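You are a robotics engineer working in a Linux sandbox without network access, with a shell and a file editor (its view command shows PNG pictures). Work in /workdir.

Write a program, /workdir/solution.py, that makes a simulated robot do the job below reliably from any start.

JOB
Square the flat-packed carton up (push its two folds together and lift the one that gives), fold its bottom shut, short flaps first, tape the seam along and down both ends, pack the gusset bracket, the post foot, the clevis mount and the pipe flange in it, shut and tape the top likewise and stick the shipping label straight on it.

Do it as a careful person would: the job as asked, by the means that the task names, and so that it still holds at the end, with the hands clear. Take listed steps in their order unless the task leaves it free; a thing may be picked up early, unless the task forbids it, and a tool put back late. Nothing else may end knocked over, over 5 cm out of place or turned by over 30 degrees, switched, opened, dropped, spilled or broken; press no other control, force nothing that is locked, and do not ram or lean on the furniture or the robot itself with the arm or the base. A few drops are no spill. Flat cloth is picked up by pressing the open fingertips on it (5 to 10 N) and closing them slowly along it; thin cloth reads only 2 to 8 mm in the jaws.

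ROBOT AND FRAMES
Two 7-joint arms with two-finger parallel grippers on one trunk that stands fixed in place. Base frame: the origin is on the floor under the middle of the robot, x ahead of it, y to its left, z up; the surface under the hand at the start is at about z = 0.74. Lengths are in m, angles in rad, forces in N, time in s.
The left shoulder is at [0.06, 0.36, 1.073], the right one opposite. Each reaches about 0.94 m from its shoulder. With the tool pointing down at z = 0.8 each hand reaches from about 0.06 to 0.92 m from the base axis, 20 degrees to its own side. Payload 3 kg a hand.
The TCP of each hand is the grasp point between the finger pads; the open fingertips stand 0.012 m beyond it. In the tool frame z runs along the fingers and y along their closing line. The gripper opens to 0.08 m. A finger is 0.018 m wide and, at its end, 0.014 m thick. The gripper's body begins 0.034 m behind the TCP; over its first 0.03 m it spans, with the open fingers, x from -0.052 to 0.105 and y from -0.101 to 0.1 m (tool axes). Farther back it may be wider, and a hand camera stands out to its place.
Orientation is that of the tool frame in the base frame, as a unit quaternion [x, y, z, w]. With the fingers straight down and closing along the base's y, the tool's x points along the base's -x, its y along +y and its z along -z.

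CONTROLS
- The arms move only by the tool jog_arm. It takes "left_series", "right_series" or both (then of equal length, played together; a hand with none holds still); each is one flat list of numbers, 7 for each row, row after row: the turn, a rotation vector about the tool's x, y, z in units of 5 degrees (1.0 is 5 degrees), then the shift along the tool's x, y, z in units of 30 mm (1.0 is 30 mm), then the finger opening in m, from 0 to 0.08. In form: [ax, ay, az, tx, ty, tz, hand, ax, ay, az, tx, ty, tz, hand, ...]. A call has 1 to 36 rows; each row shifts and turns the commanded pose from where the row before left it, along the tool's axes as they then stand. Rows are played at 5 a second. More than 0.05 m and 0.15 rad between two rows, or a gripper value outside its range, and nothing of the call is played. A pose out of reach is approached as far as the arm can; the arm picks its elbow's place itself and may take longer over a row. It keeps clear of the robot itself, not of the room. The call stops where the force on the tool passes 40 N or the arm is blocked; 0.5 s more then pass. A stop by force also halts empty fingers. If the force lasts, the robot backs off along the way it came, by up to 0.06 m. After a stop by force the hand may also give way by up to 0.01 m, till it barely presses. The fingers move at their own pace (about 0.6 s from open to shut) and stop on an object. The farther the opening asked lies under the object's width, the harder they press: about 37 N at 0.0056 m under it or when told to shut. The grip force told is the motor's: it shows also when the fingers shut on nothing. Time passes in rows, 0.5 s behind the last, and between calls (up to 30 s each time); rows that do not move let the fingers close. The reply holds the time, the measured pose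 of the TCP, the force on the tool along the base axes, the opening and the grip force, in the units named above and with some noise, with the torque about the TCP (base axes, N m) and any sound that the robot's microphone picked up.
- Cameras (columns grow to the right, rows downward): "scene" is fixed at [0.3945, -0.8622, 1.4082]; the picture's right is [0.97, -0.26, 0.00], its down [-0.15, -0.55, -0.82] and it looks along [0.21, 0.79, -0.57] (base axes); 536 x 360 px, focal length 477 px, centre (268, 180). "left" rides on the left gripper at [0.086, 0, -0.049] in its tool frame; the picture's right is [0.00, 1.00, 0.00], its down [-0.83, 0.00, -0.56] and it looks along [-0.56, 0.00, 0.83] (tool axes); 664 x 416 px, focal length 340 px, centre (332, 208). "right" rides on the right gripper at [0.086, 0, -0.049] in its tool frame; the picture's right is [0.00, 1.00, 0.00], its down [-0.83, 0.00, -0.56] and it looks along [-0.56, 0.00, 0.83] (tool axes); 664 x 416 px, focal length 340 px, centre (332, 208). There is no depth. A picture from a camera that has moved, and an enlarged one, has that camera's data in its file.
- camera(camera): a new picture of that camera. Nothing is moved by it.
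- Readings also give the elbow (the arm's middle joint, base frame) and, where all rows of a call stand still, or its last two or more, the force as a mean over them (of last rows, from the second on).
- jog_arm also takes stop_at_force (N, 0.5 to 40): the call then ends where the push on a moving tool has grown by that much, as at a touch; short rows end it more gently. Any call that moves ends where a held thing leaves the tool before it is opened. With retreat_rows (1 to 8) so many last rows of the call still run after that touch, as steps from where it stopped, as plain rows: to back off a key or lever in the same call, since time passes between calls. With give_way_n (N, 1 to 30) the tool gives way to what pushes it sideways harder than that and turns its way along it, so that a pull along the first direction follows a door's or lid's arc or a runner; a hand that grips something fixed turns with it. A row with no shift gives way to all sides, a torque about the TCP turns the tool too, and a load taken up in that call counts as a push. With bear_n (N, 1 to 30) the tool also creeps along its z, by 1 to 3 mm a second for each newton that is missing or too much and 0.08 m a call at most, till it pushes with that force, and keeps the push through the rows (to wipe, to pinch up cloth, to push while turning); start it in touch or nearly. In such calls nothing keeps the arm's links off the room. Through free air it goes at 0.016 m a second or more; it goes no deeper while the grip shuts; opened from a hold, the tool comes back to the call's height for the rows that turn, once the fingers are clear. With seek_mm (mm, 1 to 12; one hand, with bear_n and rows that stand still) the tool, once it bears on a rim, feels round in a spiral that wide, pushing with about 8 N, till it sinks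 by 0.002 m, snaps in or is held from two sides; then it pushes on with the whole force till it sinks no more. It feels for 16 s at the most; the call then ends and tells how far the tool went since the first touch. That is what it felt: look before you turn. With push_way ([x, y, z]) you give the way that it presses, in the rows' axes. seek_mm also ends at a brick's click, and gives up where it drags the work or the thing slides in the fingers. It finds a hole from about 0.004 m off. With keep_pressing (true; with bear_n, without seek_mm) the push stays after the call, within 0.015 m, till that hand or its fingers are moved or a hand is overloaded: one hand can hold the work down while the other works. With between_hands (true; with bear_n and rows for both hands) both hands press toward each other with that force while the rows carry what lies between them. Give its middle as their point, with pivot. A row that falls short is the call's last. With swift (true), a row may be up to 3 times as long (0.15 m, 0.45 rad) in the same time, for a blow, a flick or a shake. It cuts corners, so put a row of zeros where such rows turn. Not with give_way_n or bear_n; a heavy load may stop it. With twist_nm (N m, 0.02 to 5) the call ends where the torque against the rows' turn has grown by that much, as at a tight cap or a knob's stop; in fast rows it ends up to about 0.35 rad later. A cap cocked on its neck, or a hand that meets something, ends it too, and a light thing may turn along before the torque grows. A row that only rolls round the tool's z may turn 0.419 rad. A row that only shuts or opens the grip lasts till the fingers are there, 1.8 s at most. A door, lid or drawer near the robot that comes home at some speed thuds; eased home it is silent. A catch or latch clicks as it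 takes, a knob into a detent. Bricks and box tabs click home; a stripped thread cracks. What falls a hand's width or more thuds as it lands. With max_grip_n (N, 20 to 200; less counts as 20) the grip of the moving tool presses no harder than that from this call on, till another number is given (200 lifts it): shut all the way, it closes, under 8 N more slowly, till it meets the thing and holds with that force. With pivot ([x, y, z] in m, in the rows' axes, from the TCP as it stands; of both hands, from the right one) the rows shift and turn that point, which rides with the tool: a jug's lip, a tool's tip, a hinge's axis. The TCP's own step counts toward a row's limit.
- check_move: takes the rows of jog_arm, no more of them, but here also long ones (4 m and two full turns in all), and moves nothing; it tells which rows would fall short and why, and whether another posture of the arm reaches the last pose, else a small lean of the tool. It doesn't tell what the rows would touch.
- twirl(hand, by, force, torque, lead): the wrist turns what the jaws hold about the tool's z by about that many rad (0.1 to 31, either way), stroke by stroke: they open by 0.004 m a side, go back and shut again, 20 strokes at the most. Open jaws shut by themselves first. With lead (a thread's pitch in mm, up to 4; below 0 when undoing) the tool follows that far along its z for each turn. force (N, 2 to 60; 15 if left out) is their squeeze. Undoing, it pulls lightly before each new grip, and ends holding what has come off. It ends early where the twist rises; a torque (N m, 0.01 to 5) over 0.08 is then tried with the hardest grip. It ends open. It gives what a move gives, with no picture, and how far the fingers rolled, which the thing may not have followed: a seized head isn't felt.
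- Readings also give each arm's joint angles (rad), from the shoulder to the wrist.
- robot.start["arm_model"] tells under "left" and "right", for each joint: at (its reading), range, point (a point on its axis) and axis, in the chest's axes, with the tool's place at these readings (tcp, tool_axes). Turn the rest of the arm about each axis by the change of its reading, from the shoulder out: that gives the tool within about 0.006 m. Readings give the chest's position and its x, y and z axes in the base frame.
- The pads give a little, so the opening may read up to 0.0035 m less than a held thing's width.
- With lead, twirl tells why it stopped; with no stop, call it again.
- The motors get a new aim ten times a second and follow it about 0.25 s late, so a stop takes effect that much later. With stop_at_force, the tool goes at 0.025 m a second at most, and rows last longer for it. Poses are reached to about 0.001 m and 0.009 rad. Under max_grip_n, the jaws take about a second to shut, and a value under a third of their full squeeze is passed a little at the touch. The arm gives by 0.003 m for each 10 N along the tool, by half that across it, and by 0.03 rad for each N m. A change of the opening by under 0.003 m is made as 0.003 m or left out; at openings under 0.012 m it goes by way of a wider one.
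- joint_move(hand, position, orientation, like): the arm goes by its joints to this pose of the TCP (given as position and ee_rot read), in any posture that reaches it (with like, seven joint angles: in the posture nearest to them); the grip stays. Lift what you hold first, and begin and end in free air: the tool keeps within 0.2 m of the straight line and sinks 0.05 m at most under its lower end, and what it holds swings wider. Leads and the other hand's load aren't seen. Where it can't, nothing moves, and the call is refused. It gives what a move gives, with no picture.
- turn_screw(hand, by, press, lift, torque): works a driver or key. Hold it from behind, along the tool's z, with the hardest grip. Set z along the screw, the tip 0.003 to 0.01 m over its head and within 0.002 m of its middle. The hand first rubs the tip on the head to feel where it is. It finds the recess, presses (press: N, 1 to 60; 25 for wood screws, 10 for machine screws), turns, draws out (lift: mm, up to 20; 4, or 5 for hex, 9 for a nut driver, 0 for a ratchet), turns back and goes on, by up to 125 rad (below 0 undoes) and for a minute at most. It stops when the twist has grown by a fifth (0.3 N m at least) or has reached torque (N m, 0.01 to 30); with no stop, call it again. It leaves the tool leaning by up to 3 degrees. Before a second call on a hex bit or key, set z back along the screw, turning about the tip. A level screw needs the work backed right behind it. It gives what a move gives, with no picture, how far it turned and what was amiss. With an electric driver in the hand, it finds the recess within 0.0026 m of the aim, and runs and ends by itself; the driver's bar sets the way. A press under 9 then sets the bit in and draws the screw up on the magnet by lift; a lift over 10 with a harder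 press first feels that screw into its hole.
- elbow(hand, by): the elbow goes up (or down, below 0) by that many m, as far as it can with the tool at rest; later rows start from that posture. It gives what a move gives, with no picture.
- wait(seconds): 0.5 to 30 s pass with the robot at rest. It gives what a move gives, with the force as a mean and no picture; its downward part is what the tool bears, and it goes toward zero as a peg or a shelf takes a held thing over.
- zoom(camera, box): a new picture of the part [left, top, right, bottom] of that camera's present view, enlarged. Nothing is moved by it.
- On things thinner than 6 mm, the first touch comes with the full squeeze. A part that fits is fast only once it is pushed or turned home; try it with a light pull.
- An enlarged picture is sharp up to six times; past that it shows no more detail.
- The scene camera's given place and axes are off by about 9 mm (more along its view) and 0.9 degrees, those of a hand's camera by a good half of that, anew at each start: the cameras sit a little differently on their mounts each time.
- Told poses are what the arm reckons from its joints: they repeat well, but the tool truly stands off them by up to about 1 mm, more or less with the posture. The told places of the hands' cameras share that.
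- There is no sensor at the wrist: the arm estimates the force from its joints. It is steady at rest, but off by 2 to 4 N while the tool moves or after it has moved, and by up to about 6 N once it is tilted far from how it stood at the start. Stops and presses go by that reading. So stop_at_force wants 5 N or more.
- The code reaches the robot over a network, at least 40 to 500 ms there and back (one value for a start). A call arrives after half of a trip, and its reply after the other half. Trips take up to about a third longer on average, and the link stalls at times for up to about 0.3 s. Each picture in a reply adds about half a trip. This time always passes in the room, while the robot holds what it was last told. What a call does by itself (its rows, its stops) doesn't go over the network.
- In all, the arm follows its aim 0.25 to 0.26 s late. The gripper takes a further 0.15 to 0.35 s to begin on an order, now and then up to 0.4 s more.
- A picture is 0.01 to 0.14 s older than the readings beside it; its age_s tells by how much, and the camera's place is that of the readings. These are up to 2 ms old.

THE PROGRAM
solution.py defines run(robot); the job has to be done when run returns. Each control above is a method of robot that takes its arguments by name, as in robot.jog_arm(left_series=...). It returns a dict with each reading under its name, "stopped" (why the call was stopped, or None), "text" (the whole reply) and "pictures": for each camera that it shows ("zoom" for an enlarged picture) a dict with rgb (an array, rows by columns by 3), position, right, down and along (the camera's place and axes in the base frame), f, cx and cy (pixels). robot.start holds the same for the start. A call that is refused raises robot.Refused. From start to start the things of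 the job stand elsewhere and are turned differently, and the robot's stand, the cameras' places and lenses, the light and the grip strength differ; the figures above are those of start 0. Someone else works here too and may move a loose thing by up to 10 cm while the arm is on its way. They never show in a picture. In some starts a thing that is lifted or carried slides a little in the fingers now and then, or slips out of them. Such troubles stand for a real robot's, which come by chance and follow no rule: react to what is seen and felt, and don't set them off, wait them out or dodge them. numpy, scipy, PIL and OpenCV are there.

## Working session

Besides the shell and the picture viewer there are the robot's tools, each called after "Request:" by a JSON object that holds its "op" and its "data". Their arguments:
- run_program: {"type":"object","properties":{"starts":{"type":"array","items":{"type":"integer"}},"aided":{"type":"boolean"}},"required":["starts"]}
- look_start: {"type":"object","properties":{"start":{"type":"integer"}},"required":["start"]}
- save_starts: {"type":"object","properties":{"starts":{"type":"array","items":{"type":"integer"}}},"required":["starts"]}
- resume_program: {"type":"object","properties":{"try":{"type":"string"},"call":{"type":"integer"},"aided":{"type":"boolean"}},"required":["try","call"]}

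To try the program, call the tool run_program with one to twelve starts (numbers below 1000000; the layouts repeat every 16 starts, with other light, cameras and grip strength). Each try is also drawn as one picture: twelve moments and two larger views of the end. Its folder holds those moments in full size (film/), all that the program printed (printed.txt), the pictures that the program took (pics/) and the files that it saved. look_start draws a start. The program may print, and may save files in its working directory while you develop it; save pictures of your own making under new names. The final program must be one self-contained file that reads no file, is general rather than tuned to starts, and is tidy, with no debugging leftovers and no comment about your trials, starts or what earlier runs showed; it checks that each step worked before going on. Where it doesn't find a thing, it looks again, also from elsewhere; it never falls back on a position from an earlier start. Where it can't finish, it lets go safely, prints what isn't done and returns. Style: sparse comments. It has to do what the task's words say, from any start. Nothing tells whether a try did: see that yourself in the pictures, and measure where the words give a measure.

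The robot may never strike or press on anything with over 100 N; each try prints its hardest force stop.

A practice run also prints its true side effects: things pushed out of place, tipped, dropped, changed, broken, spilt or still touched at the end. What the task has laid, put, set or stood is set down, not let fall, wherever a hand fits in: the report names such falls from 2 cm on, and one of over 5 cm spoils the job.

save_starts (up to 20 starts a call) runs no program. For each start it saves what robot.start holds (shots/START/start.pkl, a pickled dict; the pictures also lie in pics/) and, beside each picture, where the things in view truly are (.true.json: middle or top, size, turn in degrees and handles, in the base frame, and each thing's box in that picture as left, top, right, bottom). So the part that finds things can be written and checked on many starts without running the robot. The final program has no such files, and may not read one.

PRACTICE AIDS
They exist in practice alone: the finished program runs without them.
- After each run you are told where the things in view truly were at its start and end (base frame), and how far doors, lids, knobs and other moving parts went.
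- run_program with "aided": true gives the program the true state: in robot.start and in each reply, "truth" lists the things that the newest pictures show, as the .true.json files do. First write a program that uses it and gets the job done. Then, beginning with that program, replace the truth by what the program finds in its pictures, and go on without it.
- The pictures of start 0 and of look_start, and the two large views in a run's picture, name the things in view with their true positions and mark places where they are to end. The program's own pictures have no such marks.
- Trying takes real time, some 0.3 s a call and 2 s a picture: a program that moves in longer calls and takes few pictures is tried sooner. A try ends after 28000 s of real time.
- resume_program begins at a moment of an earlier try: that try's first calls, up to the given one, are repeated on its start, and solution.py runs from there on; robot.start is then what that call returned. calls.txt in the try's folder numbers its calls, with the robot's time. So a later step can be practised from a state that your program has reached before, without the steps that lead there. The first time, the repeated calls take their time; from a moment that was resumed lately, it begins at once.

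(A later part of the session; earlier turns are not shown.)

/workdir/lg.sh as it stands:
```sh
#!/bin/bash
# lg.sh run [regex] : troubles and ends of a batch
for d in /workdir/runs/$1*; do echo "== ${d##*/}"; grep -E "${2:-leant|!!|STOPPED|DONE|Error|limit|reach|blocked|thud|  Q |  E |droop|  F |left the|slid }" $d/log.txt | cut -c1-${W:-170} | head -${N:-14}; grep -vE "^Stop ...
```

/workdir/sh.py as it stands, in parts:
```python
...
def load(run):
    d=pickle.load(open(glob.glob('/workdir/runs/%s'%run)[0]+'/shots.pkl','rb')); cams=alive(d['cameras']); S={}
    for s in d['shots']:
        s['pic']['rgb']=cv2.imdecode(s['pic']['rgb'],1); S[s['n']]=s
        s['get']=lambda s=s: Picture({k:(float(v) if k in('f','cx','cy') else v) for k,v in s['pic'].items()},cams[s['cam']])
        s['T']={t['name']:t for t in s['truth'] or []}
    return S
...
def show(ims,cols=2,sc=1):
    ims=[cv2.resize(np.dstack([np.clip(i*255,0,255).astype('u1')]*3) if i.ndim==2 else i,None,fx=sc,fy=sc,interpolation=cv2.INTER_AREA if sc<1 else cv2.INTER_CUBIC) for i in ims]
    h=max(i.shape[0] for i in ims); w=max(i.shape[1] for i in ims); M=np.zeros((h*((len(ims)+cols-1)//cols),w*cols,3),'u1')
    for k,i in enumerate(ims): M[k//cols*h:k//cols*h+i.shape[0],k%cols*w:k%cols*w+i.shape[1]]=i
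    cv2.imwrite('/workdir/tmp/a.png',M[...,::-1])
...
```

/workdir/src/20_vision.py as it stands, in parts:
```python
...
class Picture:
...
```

Request:
{"op": "run_program", "data": {"starts": [17,18,19,20,22,24,25,27,28,29], "aided": true}}

```text
start 17: the program ran to its end; ended at 946 s after 506 calls; force stops 0; side effects: none; picture: runs/068_start17/film.png
truly, at the start (base frame, m): flat-packed carton middle [0.672, -0.034, 0.742], turned -107.0 degrees; gusset bracket middle [0.438, 0.126, 0.759], turned -109.0 degrees; flat-packed carton inside top [0.63, -0.021, 0.818], turned -107.0 degrees; post foot middle [0.491, 0.257, 0.759], turned -90.0 degrees; clevis mount middle [0.549, 0.155, 0.759], turned -163.0 degrees; pipe flange middle [0.582, 0.275, 0.758], turned -107.0 degrees; shipping label middle [0.684, 0.221, 0.815], turned -109.0 degrees; flat-packed carton back bottom flap middle [0.544, -0.152, 0.751], turned to 0.0 degrees (shut 90.0, open 0.0); flat-packed carton back wall middle [0.629, -0.177, 0.751], turned to 178.0 degrees (shut 90.0, open 0.0); flat-packed carton right bottom flap middle [0.539, -0.182, 0.744], turned to -0.0 degrees (shut 90.0, open 0.0); flat-packed carton right wall middle [0.62, -0.206, 0.744], turned to 2.0 degrees (shut 90.0, open 0.0); flat-packed carton back top flap middle [0.714, -0.203, 0.751], turned to 0.0 degrees (shut 90.0, open 0.0); flat-packed carton right top flap middle [0.701, -0.231, 0.744], turned to -0.0 degrees (shut 90.0, open 0.0); flat-packed carton front bottom flap middle [0.587, -0.008, 0.742], turned to 0.0 degrees (shut 90.0, open 0.0); small crate middle [0.66, 0.43, 0.777], turned 1.0 degrees; flat-packed carton left bottom flap middle [0.6, 0.019, 0.748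], turned to 0.0 degrees (shut 90.0, open 0.0)
truly, at the end (base frame, m): flat-packed carton middle [0.533, -0.231, 0.792], turned 152.0 degrees; shipping label middle [0.578, -0.13, 0.845], turned -119.0 degrees; flat-packed carton right top flap middle [0.507, -0.128, 0.839], turned to 89.8 degrees (shut 90.0, open 0.0); flat-packed carton back top flap middle [0.582, -0.126, 0.843], turned to 90.1 degrees (shut 90.0, open 0.0); red tape gun middle [0.645, -0.466, 0.769], turned 11.0 degrees; flat-packed carton right wall middle [0.472, -0.112, 0.792], turned to 87.4 degrees (shut 90.0, open 0.0); flat-packed carton back wall middle [0.6, -0.093, 0.792], turned to 92.6 degrees (shut 90.0, open 0.0); flat-packed carton front top flap middle [0.551, -0.198, 0.843], turned to 90.1 degrees (shut 90.0, open 0.0); flat-packed carton left top flap middle [0.626, -0.196, 0.839], turned to 89.8 degrees (shut 90.0, open 0.0); flat-packed carton left wall middle [0.661, -0.212, 0.792], turned to 87.4 degrees (shut 90.0, open 0.0); label feeder middle [0.707, 0.213, 0.777], turned -109.0 degrees; small crate middle [0.68, -0.715, 0.777], turned -2.0 degrees
truly, parts that move: flat-packed carton back bottom flap turns from 90 (shut) to 0 (open) degrees: 0 at the start, -105.3 to 90.2 on the way, 90 at the end; flat-packed carton back wall turns from 90 (shut) to 0 (open) degrees: 178 at the start, 45 to 178 on the way, 92.6 at the end; flat-packed carton right bottom flap turns from 90 (shut) to 0 (open) degrees: -0 at the start, -9.6 to 120.3 on the way, 89.7 at the end; flat-packed carton right wall turns from 90 (shut) to 0 (open) degrees: 2 at the start, 2 to 135 on the way, 87.4 at the end; flat-packed carton back top flap turns from 90 (shut) to 0 (open) degrees: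 0 at the start, -136.1 to 90.3 on the way, 90.1 at the end; flat-packed carton right top flap turns from 90 (shut) to 0 (open) degrees: -0 at the start, -131.6 to 118.8 on the way, 89.8 at the end; flat-packed carton front bottom flap turns from 90 (shut) to 0 (open) degrees: 0 at the start, -108.6 to 90.1 on the way, 90 at the end; flat-packed carton left bottom flap turns from 90 (shut) to 0 (open) degrees: 0 at the start, -9.7 to 119 on the way, 89.7 at the end

start 18: the program ran to its end; ended at 725 s after 410 calls; force stops 0; side effects: none; picture: runs/068_start18/film.png
truly, at the start (base frame, m): flat-packed carton middle [0.728, -0.143, 0.742], turned -98.0 degrees; gusset bracket middle [0.659, 0.039, 0.759], turned -94.0 degrees; flat-packed carton inside top [0.683, -0.137, 0.818], turned -98.0 degrees; post foot middle [0.636, 0.136, 0.759], turned -84.0 degrees; clevis mount middle [0.77, 0.068, 0.759], turned 177.0 degrees; pipe flange middle [0.744, 0.152, 0.758], turned -90.0 degrees; shipping label middle [0.881, 0.11, 0.815], turned -74.0 degrees; flat-packed carton back bottom flap middle [0.618, -0.279, 0.751], turned to 0.0 degrees (shut 90.0, open 0.0); flat-packed carton front bottom flap middle [0.64, -0.13, 0.742], turned to 0.0 degrees (shut 90.0, open 0.0); small crate middle [0.81, 0.38, 0.777], turned 1.0 degrees; flat-packed carton left bottom flap middle [0.648, -0.101, 0.748], turned to 0.0 degrees (shut 90.0, open 0.0); flat-packed carton back wall middle [0.706, -0.292, 0.751], turned to 178.0 degrees (shut 90.0, open 0.0); flat-packed carton right wall middle [0.701, -0.322, 0.744], turned to 2.0 degrees (shut 90.0, open 0.0); flat-packed carton left wall middle [0.732, -0.114, 0.748], turned to 2.0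 degrees (shut 90.0, open 0.0); label feeder middle [0.906, 0.117, 0.777], turned -74.0 degrees; flat-packed carton back top flap middle [0.794, -0.305, 0.751], turned to 0.0 degrees (shut 90.0, open 0.0)
truly, at the end (base frame, m): flat-packed carton middle [0.591, -0.219, 0.792], turned 151.0 degrees; gusset bracket middle [0.667, 0.091, 0.759], turned -33.0 degrees; flat-packed carton inside top [0.628, -0.152, 0.748], turned 151.0 degrees; post foot middle [0.601, -0.091, 0.766], turned -28.0 degrees; clevis mount middle [0.774, 0.076, 0.759], turned -135.0 degrees; pipe flange middle [0.744, 0.152, 0.758], turned -90.0 degrees; shipping label middle [0.881, 0.11, 0.815], turned -74.0 degrees; flat-packed carton front top flap middle [0.574, -0.251, 0.857], turned to -68.7 degrees (shut 90.0, open 0.0); flat-packed carton back top flap middle [0.676, -0.051, 0.858], turned to -67.1 degrees (shut 90.0, open 0.0); flat-packed carton left top flap middle [0.751, -0.218, 0.852], turned to -70.4 degrees (shut 90.0, open 0.0); flat-packed carton right top flap middle [0.5, -0.084, 0.854], turned to -67.2 degrees (shut 90.0, open 0.0); red tape gun middle [0.814, -0.534, 0.769], turned -5.0 degrees; small crate middle [0.811, 0.38, 0.777], turned 1.0 degrees; flat-packed carton back wall middle [0.659, -0.082, 0.792], turned to 92.6 degrees (shut 90.0, open 0.0); flat-packed carton left wall middle [0.719, -0.202, 0.792], turned to 87.4 degrees (shut 90.0, open 0.0); flat-packed carton right wall middle [0.531, -0.099, 0.792], turned to 87.4 degrees (shut 90.0, open 0.0)
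truly, parts that move: flat-packed carton back bottom flap turns from 90 (shut) to 0 (open) degrees: 0 at the start, -103.6 to 90.3 on the way, 90 at the end; flat-packed carton front bottom flap turns from 90 (shut) to 0 (open) degrees: 0 at the start, -109.1 to 90.2 on the way, 90 at the end; flat-packed carton left bottom flap turns from 90 (shut) to 0 (open) degrees: 0 at the start, -9.7 to 116.9 on the way, 89.7 at the end; flat-packed carton back wall turns from 90 (shut) to 0 (open) degrees: 178 at the start, 45 to 178 on the way, 92.6 at the end; flat-packed carton right wall turns from 90 (shut) to 0 (open) degrees: 2 at the start, 2 to 135 on the way, 87.4 at the end; flat-packed carton left wall turns from 90 (shut) to 0 (open) degrees: 2 at the start, 2 to 135 on the way, 87.4 at the end; flat-packed carton back top flap turns from 90 (shut) to 0 (open) degrees: 0 at the start, -132.3 to 4 on the way, -67.1 at the end; flat-packed carton front top flap turns from 90 (shut) to 0 (open) degrees: 0 at the start, -136 to 1.7 on the way, -68.7 at the end
Trying again: what was held has left the fingers
Trying again: there is no room to grip the gusset bracket
Trying again: there is no room to grip the gusset bracket
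Trying again: there is no room to grip the gusset bracket
Stopped there is no room to grip the gusset bracket

start 19: the program ran to its end; ended at 982 s after 555 calls; force stops 0; side effects: none; picture: runs/068_start19/film.png
truly, at the start (base frame, m): flat-packed carton middle [0.69, -0.175, 0.742], turned -90.0 degrees; gusset bracket middle [0.562, -0.014, 0.759], turned 142.0 degrees; flat-packed carton inside top [0.645, -0.175, 0.818], turned -90.0 degrees; post foot middle [0.532, 0.078, 0.759], turned -94.0 degrees; clevis mount middle [0.701, 0.037, 0.759], turned 71.0 degrees; pipe flange middle [0.702, 0.151, 0.758], turned 138.0 degrees; shipping label middle [0.8, 0.06, 0.815], turned -90.0 degrees; flat-packed carton front bottom flap middle [0.601, -0.175, 0.742], turned to 0.0 degrees (shut 90.0, open 0.0); flat-packed carton left bottom flap middle [0.605, -0.145, 0.748], turned to 0.0 degrees (shut 90.0, open 0.0); flat-packed carton back bottom flap middle [0.601, -0.325, 0.751], turned to 0.0 degrees (shut 90.0, open 0.0); small crate middle [0.76, 0.33, 0.777], turned 1.0 degrees; label feeder middle [0.826, 0.06, 0.777], turned -90.0 degrees; flat-packed carton right bottom flap middle [0.605, -0.355, 0.744], turned to -0.0 degrees (shut 90.0, open 0.0); flat-packed carton left wall middle [0.69, -0.145, 0.748], turned to 2.0 degrees (shut 90.0, open 0.0); flat-packed carton back wall middle [0.69, -0.325, 0.751], turned to 178.0 degrees (shut 90.0, open 0.0); flat-packed carton right wall middle [0.69, -0.355, 0.744], turned to 2.0 degrees (shut 90.0, open 0.0)
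truly, at the end (base frame, m): flat-packed carton middle [0.55, -0.253, 0.792], turned 151.0 degrees; shipping label middle [0.597, -0.153, 0.845], turned -120.0 degrees; flat-packed carton right top flap middle [0.525, -0.15, 0.839], turned to 89.8 degrees (shut 90.0, open 0.0); flat-packed carton back top flap middle [0.6, -0.149, 0.843], turned to 90.1 degrees (shut 90.0, open 0.0); flat-packed carton right wall middle [0.491, -0.132, 0.792], turned to 87.4 degrees (shut 90.0, open 0.0); flat-packed carton back wall middle [0.619, -0.116, 0.792], turned to 92.6 degrees (shut 90.0, open 0.0); flat-packed carton front top flap middle [0.568, -0.22, 0.843], turned to 90.1 degrees (shut 90.0, open 0.0); red tape gun middle [0.723, -0.575, 0.769], turned 15.0 degrees; flat-packed carton left top flap middle [0.644, -0.219, 0.839], turned to 89.8 degrees (shut 90.0, open 0.0); flat-packed carton left wall middle [0.678, -0.236, 0.792], turned to 87.4 degrees (shut 90.0, open 0.0); flat-packed carton back bottom flap middle [0.6, -0.149, 0.742], turned to 90.0 degrees (shut 90.0, open 0.0)
truly, parts that move: flat-packed carton front bottom flap turns from 90 (shut) to 0 (open) degrees: 0 at the start, -107.5 to 90.1 on the way, 90 at the end; flat-packed carton left bottom flap turns from 90 (shut) to 0 (open) degrees: 0 at the start, -10 to 119.5 on the way, 89.7 at the end; flat-packed carton back bottom flap turns from 90 (shut) to 0 (open) degrees: 0 at the start, -106.7 to 90.1 on the way, 90 at the end; flat-packed carton right bottom flap turns from 90 (shut) to 0 (open) degrees: -0 at the start, -9.8 to 120.7 on the way, 89.7 at the end; flat-packed carton left wall turns from 90 (shut) to 0 (open) degrees: 2 at the start, 2 to 135 on the way, 87.4 at the end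; flat-packed carton back wall turns from 90 (shut) to 0 (open) degrees: 178 at the start, 45 to 178 on the way, 92.6 at the end; flat-packed carton right wall turns from 90 (shut) to 0 (open) degrees: 2 at the start, 2 to 135 on the way, 87.4 at the end; flat-packed carton left top flap turns from 90 (shut) to 0 (open) degrees: 0 at the start, -135.9 to 120.6 on the way, 89.8 at the end
Trying again: the clevis mount is not gripped
Interrupted: what was held has left the fingers

start 20: the program ran to its end; ended at 1060 s after 534 calls; force stops 0; side effects: none; picture: runs/068_start20/film.png
truly, at the start (base frame, m): flat-packed carton middle [0.64, -0.175, 0.742], turned -90.0 degrees; gusset bracket middle [0.53, 0.03, 0.759], turned -82.0 degrees; flat-packed carton inside top [0.595, -0.175, 0.818], turned -90.0 degrees; post foot middle [0.493, 0.117, 0.759], turned 104.0 degrees; clevis mount middle [0.632, -0.028, 0.759], turned 145.0 degrees; pipe flange middle [0.615, 0.126, 0.758], turned -143.0 degrees; shipping label middle [0.75, 0.06, 0.815], turned -90.0 degrees; flat-packed carton back bottom flap middle [0.551, -0.325, 0.751], turned to 0.0 degrees (shut 90.0, open 0.0); flat-packed carton left bottom flap middle [0.555, -0.145, 0.748], turned to 0.0 degrees (shut 90.0, open 0.0); flat-packed carton front bottom flap middle [0.551, -0.175, 0.742], turned to 0.0 degrees (shut 90.0, open 0.0); flat-packed carton back wall middle [0.64, -0.325, 0.751], turned to 178.0 degrees (shut 90.0, open 0.0); flat-packed carton left wall middle [0.64, -0.145, 0.748], turned to 2.0 degrees (shut 90.0, open 0.0); small crate middle [0.71, 0.33, 0.777], turned 1.0 degrees; label feeder middle [0.776, 0.06, 0.777], turned -90.0 degrees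; flat-packed carton left top flap middle [0.725, -0.145, 0.748], turned to 0.0 degrees (shut 90.0, open 0.0); flat-packed carton back top flap middle [0.729, -0.325, 0.751], turned to 0.0 degrees (shut 90.0, open 0.0)
truly, at the end (base frame, m): flat-packed carton middle [0.537, -0.246, 0.792], turned 150.0 degrees; shipping label middle [0.591, -0.147, 0.845], turned -120.0 degrees; flat-packed carton right top flap middle [0.513, -0.142, 0.839], turned to 89.8 degrees (shut 90.0, open 0.0); flat-packed carton back top flap middle [0.588, -0.142, 0.843], turned to 90.1 degrees (shut 90.0, open 0.0); flat-packed carton right wall middle [0.479, -0.125, 0.792], turned to 87.4 degrees (shut 90.0, open 0.0); flat-packed carton back wall middle [0.607, -0.109, 0.792], turned to 92.6 degrees (shut 90.0, open 0.0); flat-packed carton front top flap middle [0.556, -0.212, 0.843], turned to 90.1 degrees (shut 90.0, open 0.0); red tape gun middle [0.669, -0.577, 0.769], turned 5.0 degrees; flat-packed carton left top flap middle [0.631, -0.212, 0.839], turned to 89.8 degrees (shut 90.0, open 0.0); flat-packed carton left wall middle [0.665, -0.23, 0.792], turned to 87.4 degrees (shut 90.0, open 0.0); label feeder middle [0.776, 0.06, 0.777], turned -90.0 degrees
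truly, parts that move: flat-packed carton back bottom flap turns from 90 (shut) to 0 (open) degrees: 0 at the start, -107.1 to 90.3 on the way, 90 at the end; flat-packed carton left bottom flap turns from 90 (shut) to 0 (open) degrees: 0 at the start, -9.5 to 121.6 on the way, 89.7 at the end; flat-packed carton front bottom flap turns from 90 (shut) to 0 (open) degrees: 0 at the start, -108.4 to 90.3 on the way, 90 at the end; flat-packed carton back wall turns from 90 (shut) to 0 (open) degrees: 178 at the start, 45 to 178 on the way, 92.6 at the end; flat-packed carton left wall turns from 90 (shut) to 0 (open) degrees: 2 at the start, 2 to 135 on the way, 87.4 at the end; flat-packed carton left top flap turns from 90 (shut) to 0 (open) degrees: 0 at the start, -134.8 to 121.1 on the way, 89.8 at the end; flat-packed carton back top flap turns from 90 (shut) to 0 (open) degrees: 0 at the start, -134.9 to 90.3 on the way, 90.1 at the end; flat-packed carton front top flap turns from 90 (shut) to 0 (open) degrees: 0 at the start, -134.6 to 90.2 on the way, 90.1 at the end
Trying again: the gusset bracket is not where it was

start 22: the program ran to its end; ended at 911 s after 494 calls; force stops 0; side effects: none; picture: runs/068_start22/film.png
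truly, at the start (base frame, m): flat-packed carton middle [0.698, -0.265, 0.742], turned -92.0 degrees; gusset bracket middle [0.568, -0.095, 0.759], turned -64.0 degrees; flat-packed carton inside top [0.654, -0.264, 0.818], turned -92.0 degrees; post foot middle [0.543, 0.14, 0.759], turned 73.0 degrees; clevis mount middle [0.675, -0.034, 0.759], turned 133.0 degrees; pipe flange middle [0.665, 0.134, 0.758], turned -115.0 degrees; shipping label middle [0.783, 0.034, 0.815], turned -94.0 degrees; flat-packed carton front bottom flap middle [0.61, -0.263, 0.742], turned to 0.0 degrees (shut 90.0, open 0.0); flat-packed carton left bottom flap middle [0.615, -0.233, 0.748], turned to 0.0 degrees (shut 90.0, open 0.0); flat-packed carton back bottom flap middle [0.605, -0.412, 0.751], turned to 0.0 degrees (shut 90.0, open 0.0); small crate middle [0.76, 0.33, 0.777], turned 1.0 degrees; flat-packed carton right bottom flap middle [0.608, -0.443, 0.744], turned to -0.0 degrees (shut 90.0, open 0.0); flat-packed carton left wall middle [0.699, -0.235, 0.748], turned to 2.0 degrees (shut 90.0, open 0.0); label feeder middle [0.809, 0.032, 0.777], turned -94.0 degrees; flat-packed carton back wall middle [0.693, -0.415, 0.751], turned to 178.0 degrees (shut 90.0, open 0.0); flat-packed carton right wall middle [0.692, -0.446, 0.744], turned to 2.0 degrees (shut 90.0, open 0.0)
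truly, at the end (base frame, m): flat-packed carton middle [0.554, -0.248, 0.792], turned 152.0 degrees; shipping label middle [0.605, -0.152, 0.845], turned -118.0 degrees; flat-packed carton right top flap middle [0.528, -0.145, 0.839], turned to 89.7 degrees (shut 90.0, open 0.0); flat-packed carton back top flap middle [0.603, -0.144, 0.843], turned to 90.0 degrees (shut 90.0, open 0.0); flat-packed carton right wall middle [0.494, -0.129, 0.792], turned to 87.4 degrees (shut 90.0, open 0.0); flat-packed carton back wall middle [0.621, -0.11, 0.792], turned to 92.6 degrees (shut 90.0, open 0.0); flat-packed carton front top flap middle [0.572, -0.215, 0.843], turned to 89.9 degrees (shut 90.0, open 0.0); flat-packed carton left top flap middle [0.648, -0.213, 0.839], turned to 89.7 degrees (shut 90.0, open 0.0); red tape gun middle [0.75, -0.579, 0.769], turned -16.0 degrees; flat-packed carton left wall middle [0.682, -0.229, 0.792], turned to 87.4 degrees (shut 90.0, open 0.0)
truly, parts that move: flat-packed carton front bottom flap turns from 90 (shut) to 0 (open) degrees: 0 at the start, -110.1 to 90 on the way, 90 at the end; flat-packed carton left bottom flap turns from 90 (shut) to 0 (open) degrees: 0 at the start, -9.3 to 118.7 on the way, 89.7 at the end; flat-packed carton back bottom flap turns from 90 (shut) to 0 (open) degrees: 0 at the start, -103.9 to 90.1 on the way, 90 at the end; flat-packed carton right bottom flap turns from 90 (shut) to 0 (open) degrees: -0 at the start, -9.7 to 120 on the way, 89.7 at the end; flat-packed carton left wall turns from 90 (shut) to 0 (open) degrees: 2 at the start, 2 to 135 on the way, 87.4 at the end; flat-packed carton back wall turns from 90 (shut) to 0 (open) degrees: 178 at the start, 45 to 178 on the way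, 92.6 at the end; flat-packed carton right wall turns from 90 (shut) to 0 (open) degrees: 2 at the start, 2 to 135 on the way, 87.4 at the end; flat-packed carton left top flap turns from 90 (shut) to 0 (open) degrees: 0 at the start, -138.4 to 119.4 on the way, 89.7 at the end
Trying again: the gusset bracket is not where it was

start 24: the program ran to its end; ended at 45 s after 30 calls; force stops 0; side effects: none; picture: runs/068_start24/film.png
truly, at the start (base frame, m): flat-packed carton middle [0.679, -0.186, 0.742], turned -74.0 degrees; gusset bracket middle [0.573, 0.014, 0.759], turned -21.0 degrees; flat-packed carton inside top [0.636, -0.198, 0.818], turned -74.0 degrees; post foot middle [0.592, 0.158, 0.759], turned 40.0 degrees; clevis mount middle [0.666, -0.028, 0.759], turned -165.0 degrees; pipe flange middle [0.695, 0.098, 0.758], turned 47.0 degrees; shipping label middle [0.843, 0.016, 0.815], turned -68.0 degrees; flat-packed carton back bottom flap middle [0.634, -0.355, 0.751], turned to 0.0 degrees (shut 90.0, open 0.0); flat-packed carton back wall middle [0.72, -0.331, 0.751], turned to 178.0 degrees (shut 90.0, open 0.0); flat-packed carton front bottom flap middle [0.593, -0.21, 0.742], turned to 0.0 degrees (shut 90.0, open 0.0); flat-packed carton right bottom flap middle [0.646, -0.383, 0.744], turned to -0.0 degrees (shut 90.0, open 0.0); flat-packed carton left bottom flap middle [0.589, -0.18, 0.748], turned to 0.0 degrees (shut 90.0, open 0.0); flat-packed carton left wall middle [0.671, -0.157, 0.748], turned to 2.0 degrees (shut 90.0, open 0.0); flat-packed carton back top flap middle [0.805, -0.306, 0.751], turned to 0.0 degrees (shut 90.0, open 0.0); flat-packed carton front top flap middle [0.765, -0.162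, 0.742], turned to 0.0 degrees (shut 90.0, open 0.0); flat-packed carton left top flap middle [0.753, -0.134, 0.748], turned to 0.0 degrees (shut 90.0, open 0.0)
truly, at the end (base frame, m): flat-packed carton middle [0.679, -0.186, 0.742], turned -74.0 degrees; gusset bracket middle [0.573, 0.014, 0.759], turned -21.0 degrees; flat-packed carton inside top [0.636, -0.198, 0.818], turned -74.0 degrees; post foot middle [0.592, 0.158, 0.759], turned 40.0 degrees; clevis mount middle [0.666, -0.028, 0.759], turned -165.0 degrees; pipe flange middle [0.695, 0.098, 0.758], turned 47.0 degrees; shipping label middle [0.843, 0.016, 0.815], turned -68.0 degrees; flat-packed carton back bottom flap middle [0.634, -0.355, 0.751], turned to 0.0 degrees (shut 90.0, open 0.0); flat-packed carton right bottom flap middle [0.646, -0.383, 0.744], turned to -0.0 degrees (shut 90.0, open 0.0); flat-packed carton back wall middle [0.72, -0.331, 0.751], turned to 178.0 degrees (shut 90.0, open 0.0); red tape gun middle [0.694, -0.546, 0.769], turned 23.0 degrees; label feeder middle [0.867, 0.026, 0.777], turned -68.0 degrees; flat-packed carton back top flap middle [0.805, -0.306, 0.751], turned to 0.0 degrees (shut 90.0, open 0.0); flat-packed carton left wall middle [0.671, -0.157, 0.748], turned to 2.0 degrees (shut 90.0, open 0.0); flat-packed carton left top flap middle [0.753, -0.134, 0.748], turned to 0.0 degrees (shut 90.0, open 0.0); flat-packed carton front bottom flap middle [0.593, -0.21, 0.742], turned to 0.0 degrees (shut 90.0, open 0.0)
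truly, parts that move: flat-packed carton back bottom flap turns from 90 (shut) to 0 (open) degrees: 0 at the start, 0 to 0 on the way, 0 at the end; flat-packed carton back wall turns from 90 (shut) to 0 (open) degrees: 178 at the start, 178 to 178 on the way, 178 at the end; flat-packed carton front bottom flap turns from 90 (shut) to 0 (open) degrees: 0 at the start, 0 to 0 on the way, 0 at the end; flat-packed carton right bottom flap turns from 90 (shut) to 0 (open) degrees: -0 at the start, -0 to -0 on the way, -0 at the end; flat-packed carton left bottom flap turns from 90 (shut) to 0 (open) degrees: 0 at the start, 0 to 0 on the way, 0 at the end; flat-packed carton left wall turns from 90 (shut) to 0 (open) degrees: 2 at the start, 2 to 2 on the way, 2 at the end; flat-packed carton back top flap turns from 90 (shut) to 0 (open) degrees: 0 at the start, 0 to 0 on the way, 0 at the end; flat-packed carton front top flap turns from 90 (shut) to 0 (open) degrees: 0 at the start, 0 to 0 on the way, 0 at the end
Stopped the label is not to be seen

start 25: the program ran to its end; ended at 1377 s after 753 calls; force stops 0; side effects: none; picture: runs/068_start25/film.png
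truly, at the start (base frame, m): flat-packed carton middle [0.634, -0.175, 0.742], turned -89.0 degrees; gusset bracket middle [0.526, 0.013, 0.759], turned -77.0 degrees; flat-packed carton inside top [0.59, -0.176, 0.818], turned -89.0 degrees; post foot middle [0.535, 0.144, 0.759], turned -133.0 degrees; clevis mount middle [0.638, 0.041, 0.759], turned -62.0 degrees; pipe flange middle [0.647, 0.166, 0.758], turned 52.0 degrees; shipping label middle [0.77, 0.074, 0.815], turned -108.0 degrees; flat-packed carton back wall middle [0.637, -0.325, 0.751], turned to 178.0 degrees (shut 90.0, open 0.0); flat-packed carton left wall middle [0.633, -0.145, 0.748], turned to 2.0 degrees (shut 90.0, open 0.0); flat-packed carton back bottom flap middle [0.549, -0.326, 0.751], turned to 0.0 degrees (shut 90.0, open 0.0); flat-packed carton front bottom flap middle [0.545, -0.177, 0.742], turned to 0.0 degrees (shut 90.0, open 0.0); flat-packed carton left bottom flap middle [0.549, -0.146, 0.748], turned to 0.0 degrees (shut 90.0, open 0.0); flat-packed carton right wall middle [0.638, -0.355, 0.744], turned to 2.0 degrees (shut 90.0, open 0.0); flat-packed carton back top flap middle [0.726, -0.323, 0.751], turned to 0.0 degrees (shut 90.0, open 0.0); flat-packed carton front top flap middle [0.723, -0.173, 0.742], turned to 0.0 degrees (shut 90.0, open 0.0); flat-packed carton left top flap middle [0.718, -0.143, 0.748], turned to 0.0 degrees (shut 90.0, open 0.0)
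truly, at the end (base frame, m): flat-packed carton middle [0.543, -0.249, 0.792], turned 152.0 degrees; shipping label middle [0.59, -0.148, 0.845], turned -118.0 degrees; flat-packed carton right top flap middle [0.516, -0.147, 0.839], turned to 89.7 degrees (shut 90.0, open 0.0); flat-packed carton back top flap middle [0.591, -0.145, 0.843], turned to 90.0 degrees (shut 90.0, open 0.0); flat-packed carton right wall middle [0.482, -0.13, 0.792], turned to 87.5 degrees (shut 90.0, open 0.0); flat-packed carton back wall middle [0.609, -0.111, 0.792], turned to 92.5 degrees (shut 90.0, open 0.0); flat-packed carton front top flap middle [0.561, -0.216, 0.843], turned to 90.0 degrees (shut 90.0, open 0.0); flat-packed carton left top flap middle [0.636, -0.214, 0.839], turned to 89.7 degrees (shut 90.0, open 0.0); red tape gun middle [0.764, -0.591, 0.769], turned -7.0 degrees; flat-packed carton left wall middle [0.67, -0.23, 0.792], turned to 87.5 degrees (shut 90.0, open 0.0)
truly, parts that move: flat-packed carton back wall turns from 90 (shut) to 0 (open) degrees: 178 at the start, 45 to 178 on the way, 92.5 at the end; flat-packed carton left wall turns from 90 (shut) to 0 (open) degrees: 2 at the start, 2 to 135 on the way, 87.5 at the end; flat-packed carton back bottom flap turns from 90 (shut) to 0 (open) degrees: 0 at the start, -105 to 90.3 on the way, 90 at the end; flat-packed carton front bottom flap turns from 90 (shut) to 0 (open) degrees: 0 at the start, -108.3 to 90.3 on the way, 90 at the end; flat-packed carton left bottom flap turns from 90 (shut) to 0 (open) degrees: 0 at the start, -9.7 to 118.6 on the way, 89.7 at the end; flat-packed carton right wall turns from 90 (shut) to 0 (open) degrees: 2 at the start, 2 to 135 on the way, 87.5 at the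 end; flat-packed carton back top flap turns from 90 (shut) to 0 (open) degrees: 0 at the start, -133.2 to 90.3 on the way, 90 at the end; flat-packed carton front top flap turns from 90 (shut) to 0 (open) degrees: 0 at the start, -133.7 to 90.2 on the way, 90 at the end
Trying again: the tape does not go down both ends
Trying again: what was held has left the fingers
Trying again: what was held has left the fingers
Interrupted: the tape has not taken
Trying again: the long flaps are not held shut
Trying again: the tape does not go down both ends

start 27: the program ran to its end; ended at 1433 s after 695 calls; force stops 0; side effects: none; picture: runs/068_start27/film.png
truly, at the start (base frame, m): flat-packed carton middle [0.628, -0.218, 0.742], turned -91.0 degrees; gusset bracket middle [0.644, 0.065, 0.759], turned 132.0 degrees; flat-packed carton inside top [0.583, -0.218, 0.818], turned -91.0 degrees; post foot middle [0.529, 0.161, 0.759], turned 168.0 degrees; clevis mount middle [0.707, 0.173, 0.759], turned 125.0 degrees; pipe flange middle [0.538, 0.019, 0.758], turned 30.0 degrees; shipping label middle [0.79, 0.044, 0.815], turned -121.0 degrees; flat-packed carton back bottom flap middle [0.537, -0.367, 0.751], turned to 0.0 degrees (shut 90.0, open 0.0); flat-packed carton front bottom flap middle [0.539, -0.217, 0.742], turned to 0.0 degrees (shut 90.0, open 0.0); flat-packed carton left bottom flap middle [0.543, -0.187, 0.748], turned to 0.0 degrees (shut 90.0, open 0.0); small crate middle [0.71, 0.33, 0.777], turned 1.0 degrees; flat-packed carton back wall middle [0.626, -0.368, 0.751], turned to 178.0 degrees (shut 90.0, open 0.0); flat-packed carton left wall middle [0.628, -0.188, 0.748], turned to 2.0 degrees (shut 90.0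, open 0.0); flat-packed carton right wall middle [0.626, -0.398, 0.744], turned to 2.0 degrees (shut 90.0, open 0.0); flat-packed carton back top flap middle [0.715, -0.369, 0.751], turned to 0.0 degrees (shut 90.0, open 0.0); flat-packed carton left top flap middle [0.713, -0.189, 0.748], turned to 0.0 degrees (shut 90.0, open 0.0)
truly, at the end (base frame, m): flat-packed carton middle [0.572, -0.267, 0.792], turned 149.0 degrees; shipping label middle [0.627, -0.167, 0.845], turned -121.0 degrees; flat-packed carton right top flap middle [0.551, -0.163, 0.839], turned to 89.8 degrees (shut 90.0, open 0.0); flat-packed carton back top flap middle [0.626, -0.165, 0.843], turned to 90.1 degrees (shut 90.0, open 0.0); flat-packed carton right wall middle [0.518, -0.144, 0.792], turned to 87.4 degrees (shut 90.0, open 0.0); red tape gun middle [0.674, -0.615, 0.769], turned -3.0 degrees; flat-packed carton back wall middle [0.646, -0.132, 0.792], turned to 92.6 degrees (shut 90.0, open 0.0); flat-packed carton front top flap middle [0.592, -0.234, 0.843], turned to 90.1 degrees (shut 90.0, open 0.0); flat-packed carton left top flap middle [0.667, -0.237, 0.839], turned to 89.8 degrees (shut 90.0, open 0.0); flat-packed carton left wall middle [0.7, -0.255, 0.792], turned to 87.4 degrees (shut 90.0, open 0.0)
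truly, parts that move: flat-packed carton back bottom flap turns from 90 (shut) to 0 (open) degrees: 0 at the start, -104.5 to 90.3 on the way, 90 at the end; flat-packed carton front bottom flap turns from 90 (shut) to 0 (open) degrees: 0 at the start, -109 to 90.3 on the way, 90 at the end; flat-packed carton left bottom flap turns from 90 (shut) to 0 (open) degrees: 0 at the start, -9.4 to 118.3 on the way, 89.7 at the end; flat-packed carton back wall turns from 90 (shut) to 0 (open) degrees: 178 at the start, 45 to 178 on the way, 92.6 at the end; flat-packed carton left wall turns from 90 (shut) to 0 (open) degrees: 2 at the start, 2 to 135 on the way, 87.4 at the end; flat-packed carton right wall turns from 90 (shut) to 0 (open) degrees: 2 at the start, 2 to 135 on the way, 87.4 at the end; flat-packed carton back top flap turns from 90 (shut) to 0 (open) degrees: 0 at the start, -135.4 to 90.3 on the way, 90.1 at the end; flat-packed carton left top flap turns from 90 (shut) to 0 (open) degrees: 0 at the start, -135.7 to 118.9 on the way, 89.8 at the end
Trying again: what was held has left the fingers
Interrupted: what was held has left the fingers
Trying again: the long flaps are not held shut
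Interrupted: what was held has left the fingers
Trying again: the long flaps are not held shut
Trying again: the gusset bracket is not where it was
Interrupted: what was held has left the fingers
Trying again: the long flaps are not held shut
Trying again: the tape gun is not gripped
Trying again: the tape gun is not gripped
Interrupted: the tape gun is not gripped
Trying again: the long flaps are not held shut
Interrupted: the roller does not meet the wall

start 28: the program ran to its end; ended at 960 s after 527 calls; force stops 0; side effects: none; picture: runs/068_start28/film.png
truly, at the start (base frame, m): flat-packed carton middle [0.49, -0.083, 0.742], turned -78.0 degrees; gusset bracket middle [0.54, 0.106, 0.759], turned -42.0 degrees; flat-packed carton inside top [0.446, -0.092, 0.818], turned -78.0 degrees; post foot middle [0.427, 0.19, 0.759], turned 157.0 degrees; clevis mount middle [0.383, 0.286, 0.759], turned -78.0 degrees; pipe flange middle [0.569, 0.214, 0.758], turned -164.0 degrees; shipping label middle [0.671, 0.179, 0.815], turned -112.0 degrees; flat-packed carton back wall middle [0.52, -0.23, 0.751], turned to 178.0 degrees (shut 90.0, open 0.0); flat-packed carton left wall middle [0.484, -0.054, 0.748], turned to 2.0 degrees (shut 90.0, open 0.0); flat-packed carton back top flap middle [0.607, -0.212, 0.751], turned to 0.0 degrees (shut 90.0, open 0.0); flat-packed carton back bottom flap middle [0.433, -0.248, 0.751], turned to 0.0 degrees (shut 90.0, open 0.0); flat-packed carton right wall middle [0.527, -0.26, 0.744], turned to 2.0 degrees (shut 90.0, open 0.0); flat-packed carton front top flap middle [0.577, -0.066, 0.742], turned to 0.0 degrees (shut 90.0, open 0.0); flat-packed carton front bottom flap middle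 [0.403, -0.101, 0.742], turned to 0.0 degrees (shut 90.0, open 0.0); flat-packed carton left top flap middle [0.567, -0.037, 0.748], turned to 0.0 degrees (shut 90.0, open 0.0); flat-packed carton left bottom flap middle [0.401, -0.071, 0.748], turned to 0.0 degrees (shut 90.0, open 0.0)
truly, at the end (base frame, m): flat-packed carton middle [0.523, -0.21, 0.792], turned 152.0 degrees; shipping label middle [0.573, -0.111, 0.845], turned -118.0 degrees; flat-packed carton right top flap middle [0.496, -0.107, 0.839], turned to 89.9 degrees (shut 90.0, open 0.0); flat-packed carton back top flap middle [0.571, -0.105, 0.843], turned to 90.2 degrees (shut 90.0, open 0.0); red tape gun middle [0.563, -0.438, 0.769], turned 16.0 degrees; flat-packed carton right wall middle [0.462, -0.091, 0.792], turned to 87.4 degrees (shut 90.0, open 0.0); flat-packed carton back wall middle [0.589, -0.072, 0.792], turned to 92.6 degrees (shut 90.0, open 0.0); flat-packed carton front top flap middle [0.541, -0.177, 0.843], turned to 90.2 degrees (shut 90.0, open 0.0); flat-packed carton left top flap middle [0.616, -0.175, 0.839], turned to 89.9 degrees (shut 90.0, open 0.0); label feeder middle [0.695, 0.169, 0.777], turned -112.0 degrees; flat-packed carton left wall middle [0.65, -0.191, 0.792], turned to 87.4 degrees (shut 90.0, open 0.0)
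truly, parts that move: flat-packed carton back wall turns from 90 (shut) to 0 (open) degrees: 178 at the start, 45 to 178 on the way, 92.6 at the end; flat-packed carton left wall turns from 90 (shut) to 0 (open) degrees: 2 at the start, 2 to 135 on the way, 87.4 at the end; flat-packed carton back top flap turns from 90 (shut) to 0 (open) degrees: 0 at the start, -132.3 to 90.3 on the way, 90.2 at the end; flat-packed carton back bottom flap turns from 90 (shut) to 0 (open) degrees: 0 at the start, -104.6 to 90.2 on the way, 90 at the end; flat-packed carton right wall turns from 90 (shut) to 0 (open) degrees: 2 at the start, 2 to 135 on the way, 87.4 at the end; flat-packed carton front top flap turns from 90 (shut) to 0 (open) degrees: 0 at the start, -135.8 to 90.3 on the way, 90.2 at the end; flat-packed carton front bottom flap turns from 90 (shut) to 0 (open) degrees: 0 at the start, -109.8 to 90.1 on the way, 90 at the end; flat-packed carton left top flap turns from 90 (shut) to 0 (open) degrees: 0 at the start, -137.1 to 121 on the way, 89.9 at the end
Trying again: the pipe flange is not where it was

start 29: the program ran to its end; ended at 48 s after 30 calls; force stops 0; side effects: none; picture: runs/068_start29/film.png
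truly, at the start (base frame, m): flat-packed carton middle [0.64, -0.143, 0.742], turned -92.0 degrees; gusset bracket middle [0.519, 0.063, 0.759], turned 74.0 degrees; flat-packed carton inside top [0.595, -0.141, 0.818], turned -92.0 degrees; post foot middle [0.494, 0.156, 0.759], turned -26.0 degrees; clevis mount middle [0.639, 0.051, 0.759], turned -105.0 degrees; pipe flange middle [0.604, 0.198, 0.758], turned -120.0 degrees; shipping label middle [0.755, 0.089, 0.815], turned -94.0 degrees; flat-packed carton left bottom flap middle [0.556, -0.109, 0.748], turned to 0.0 degrees (shut 90.0, open 0.0); flat-packed carton front bottom flap middle [0.551, -0.139, 0.742], turned to 0.0 degrees (shut 90.0, open 0.0); small crate middle [0.66, 0.38, 0.777], turned 1.0 degrees; flat-packed carton back bottom flap middle [0.545, -0.289, 0.751], turned to 0.0 degrees (shut 90.0, open 0.0); flat-packed carton left wall middle [0.641, -0.112, 0.748], turned to 2.0 degrees (shut 90.0, open 0.0); flat-packed carton back wall middle [0.633, -0.292, 0.751], turned to 178.0 degrees (shut 90.0, open 0.0); flat-packed carton right bottom flap middle [0.547, -0.319, 0.744], turned to -0.0 degrees (shut 90.0, open 0.0); label feeder middle [0.781, 0.087, 0.777], turned -94.0 degrees; flat-packed carton right wall middle [0.632, -0.323, 0.744], turned to 2.0 degrees (shut 90.0, open 0.0)
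truly, at the end (base frame, m): flat-packed carton middle [0.64, -0.143, 0.742], turned -92.0 degrees; gusset bracket middle [0.519, 0.063, 0.759], turned 74.0 degrees; flat-packed carton inside top [0.595, -0.141, 0.818], turned -92.0 degrees; post foot middle [0.494, 0.156, 0.759], turned -26.0 degrees; clevis mount middle [0.639, 0.051, 0.759], turned -105.0 degrees; pipe flange middle [0.604, 0.198, 0.758], turned -120.0 degrees; shipping label middle [0.755, 0.089, 0.815], turned -94.0 degrees; label feeder middle [0.781, 0.087, 0.777], turned -94.0 degrees; flat-packed carton back bottom flap middle [0.545, -0.289, 0.751], turned to 0.0 degrees (shut 90.0, open 0.0); flat-packed carton right bottom flap middle [0.547, -0.319, 0.744], turned to -0.0 degrees (shut 90.0, open 0.0); flat-packed carton back wall middle [0.633, -0.292, 0.751], turned to 178.0 degrees (shut 90.0, open 0.0); flat-packed carton right wall middle [0.632, -0.323, 0.744], turned to 2.0 degrees (shut 90.0, open 0.0); flat-packed carton left wall middle [0.641, -0.112, 0.748], turned to 2.0 degrees (shut 90.0, open 0.0); red tape gun middle [0.661, -0.513, 0.769], turned 3.0 degrees; flat-packed carton left bottom flap middle [0.556, -0.109, 0.748], turned to 0.0 degrees (shut 90.0, open 0.0); flat-packed carton right top flap middle [0.717, -0.326, 0.744], turned to -0.0 degrees (shut 90.0, open 0.0)
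truly, parts that move: flat-packed carton left bottom flap turns from 90 (shut) to 0 (open) degrees: 0 at the start, 0 to 0 on the way, 0 at the end; flat-packed carton front bottom flap turns from 90 (shut) to 0 (open) degrees: 0 at the start, 0 to 0 on the way, 0 at the end; flat-packed carton back bottom flap turns from 90 (shut) to 0 (open) degrees: 0 at the start, 0 to 0 on the way, 0 at the end; flat-packed carton left wall turns from 90 (shut) to 0 (open) degrees: 2 at the start, 2 to 2 on the way, 2 at the end; flat-packed carton back wall turns from 90 (shut) to 0 (open) degrees: 178 at the start, 178 to 178 on the way, 178 at the end; flat-packed carton right bottom flap turns from 90 (shut) to 0 (open) degrees: -0 at the start, -0 to -0 on the way, -0 at the end; flat-packed carton right wall turns from 90 (shut) to 0 (open) degrees: 2 at the start, 2 to 2 on the way, 2 at the end; flat-packed carton left top flap turns from 90 (shut) to 0 (open) degrees: 0 at the start, 0 to 0 on the way, 0 at the end
Stopped the whole set of parts is not to be seen
```

```bash
cd /workdir; N=22 W=150 ./lg.sh 068 'leant|!!|STOPPED|DONE|Error|limit|reach|blocked|thud|  Q |  E |droop|  F |left the|slid |inside' | grep -v -E "^Trying|^Interr" | grep -v inside | head -120
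```

```text
== 068_start17
202 t372  droop -9.5 (array([-34.,  18.,  -1.]), np.float64(-1.7), 0) grip 23.5
435 t803  droop -9.1 (array([-35.,  17.,  -3.]), np.float64(-4.9), 0) grip 22.9
505 t944 DONE
== 068_start18
229 t397  droop -10.6 (array([-35.,  16.,  -3.]), np.float64(-4.9), 0) grip 40.2
257 t462   > right hand out of reach: row 4 (row 4: the arm is stretched; short by 0.011 m and 0.0 rad)
364 t650   > heard: thud
364 t650   > stopped in row 6 (left hand): the held thing left the tool
364 t650 !! pack_part what was held has left the fingers
376 t667 !! park there is no room to grip the gusset bracket
376 t667 !! pack_part there is no room to grip the gusset bracket
387 t685 !! park there is no room to grip the gusset bracket
387 t685 !! pack_part there is no room to grip the gusset bracket
398 t703 !! park there is no room to grip the gusset bracket
398 t703 !! pack_part there is no room to grip the gusset bracket
409 t722 !! park there is no room to grip the gusset bracket
409 t722 !! pack_part there is no room to grip the gusset bracket
410 t725 STOPPED there is no room to grip the gusset bracket
== 068_start19
44 t63 !! take_part the clevis mount is not gripped
44 t63 !! park the clevis mount is not gripped
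138 t211   F unfold 1071 [-13  15   4] [10 -9 -1]
245 t416  droop -10.6 (array([-33.,  17.,  -3.]), np.float64(-5.2), 0) grip 27.9
481 t837  droop -10.0 (array([-33.,  17.,  -2.]), np.float64(-3.5), 0) grip 28.7
507 t896   > stopped in row 4 (right hand): the held thing left the tool
507 t896 !! put_gun_back what was held has left the fingers
507 t896 !! shut_and_tape what was held has left the fingers
554 t981 DONE
== 068_start20
27 t44 !! take_part the gusset bracket is not where it was
27 t44 !! park the gusset bracket is not where it was
124 t213   F unfold 1071 [-12  11   7] [ 8 -7 -1]
231 t436  droop -11.1 (array([-34.,  17.,  -2.]), np.float64(-3.4), 0) grip 22.1
463 t902  droop -9.6 (array([-34.,  17.,  -1.]), np.float64(-1.7), 0) grip 22.1
534 t1059 DONE
== 068_start22
41 t57 !! take_part the gusset bracket is not where it was
41 t57 !! park the gusset bracket is not where it was
192 t341  droop -9.2 (array([-34.,  18.,  -2.]), np.float64(-3.4), 0) grip 23.0
423 t765  droop -8.4 (array([-34.,  17.,  -2.]), np.float64(-3.4), 0) grip 23.4
493 t909 DONE
== 068_start24
29 t43 !! survey the label is not to be seen
29 t43 STOPPED the label is not to be seen
== 068_start25
234 t394  droop -6.7 (array([-34.,  18.,  -1.]), np.float64(-1.7), 0) grip 23.1
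297 t528  droop -6.3 (array([-34.,  18.,  -1.]), np.float64(-1.7), 0) grip 22.5
309 t562   Q run_tape right [-1.85  0.32  2.24  2.98  2.25  1.17 -1.19]
414 t751   > heard: thud
414 t751   > stopped in row 7 (left hand): the held thing left the tool
414 t751 !! pack_part what was held has left the fingers
435 t782   > heard: thud
435 t782   > stopped in row 6 (left hand): the held thing left the tool
435 t782 !! pack_part what was held has left the fingers
572 t1006  droop -8.4 (array([-35.,  18.,  -1.]), np.float64(-1.6), 0) grip 22.8
576 t1017 !! run_tape the tape has not taken
586 t1035 !! shut_and_tape the tape has not taken
621 t1103  droop -9.4 (array([-35.,  18.,  -3.]), np.float64(-4.9), 0) grip 23.0
682 t1234  droop -9.6 (array([-34.,  18.,  -2.]), np.float64(-3.4), 0) grip 22.7
752 t1376 DONE
== 068_start27
49 t82   > stopped in row 1 (left hand): the held thing left the tool
49 t82 !! park what was held has left the fingers
216 t422   > heard: thud
216 t422   > stopped in row 8 (right hand): the held thing left the tool
216 t422 !! raise_gun what was held has left the fingers
218 t426 !! shut_and_tape what was held has left the fingers
252 t498   > stopped in row 4 (right hand): the held thing left the tool
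252 t498 !! raise_gun what was held has left the fingers
254 t501 !! shut_and_tape what was held has left the fingers
290 t580  droop -12.8 (array([-40.,  17.,   9.]), np.float64(12.7), 0) grip 45.3
331 t686   F quarter_turn 1424 [ 5 10  6] [-10 -13   6]
332 t687   F quarter_turn 1426 [4 9 7] [ -9 -15  10]
417 t857 !! take_part the gusset bracket is not where it was
417 t857 !! pack_part the gusset bracket is not where it was
533 t1084   > heard: thud
533 t1084   > stopped in row 8 (right hand): the held thing left the tool
== 068_start28
201 t362  droop -10.1 (array([-33.,  17.,  -2.]), np.float64(-3.5), 0) grip 45.0
371 t672 !! take_part the pipe flange is not where it was
371 t672 !! pack_part the pipe flange is not where it was
453 t815  droop -10.9 (array([-34.,  17.,  -2.]), np.float64(-3.4), 0) grip 45.0
526 t958 DONE
== 068_start29
29 t46 !! look_for_parts the whole set of parts is not to be seen
29 t46 !! survey the whole set of parts is not to be seen
29 t46 STOPPED the whole set of parts is not to be seen
```

```bash
cd /workdir && cat > tmp/c1.py <<'E'
exec(open('/workdir/sh.py').read())
ims=[]
for r,col in (('068_start24',Picture.paper),('068_start29',Picture.metal)):
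    S=load(r); L=[n for n in S if S[n]['cam']=='left']; print(L, S[L[0]]['get']().camera.tint)
    for n in (L[0],L[3]):
        p=S[n]['get'](); ims+=[p.rgb,col(p)]
show(ims,2,.8)
E
python3 tmp/c1.py
```

```text
[4, 10, 13, 16, 25, 29] (0.07720518112182617, -0.017801284790039062)
[4, 10, 13, 16, 25, 29] (0.11430978775024414, 0.00067138671875)
```

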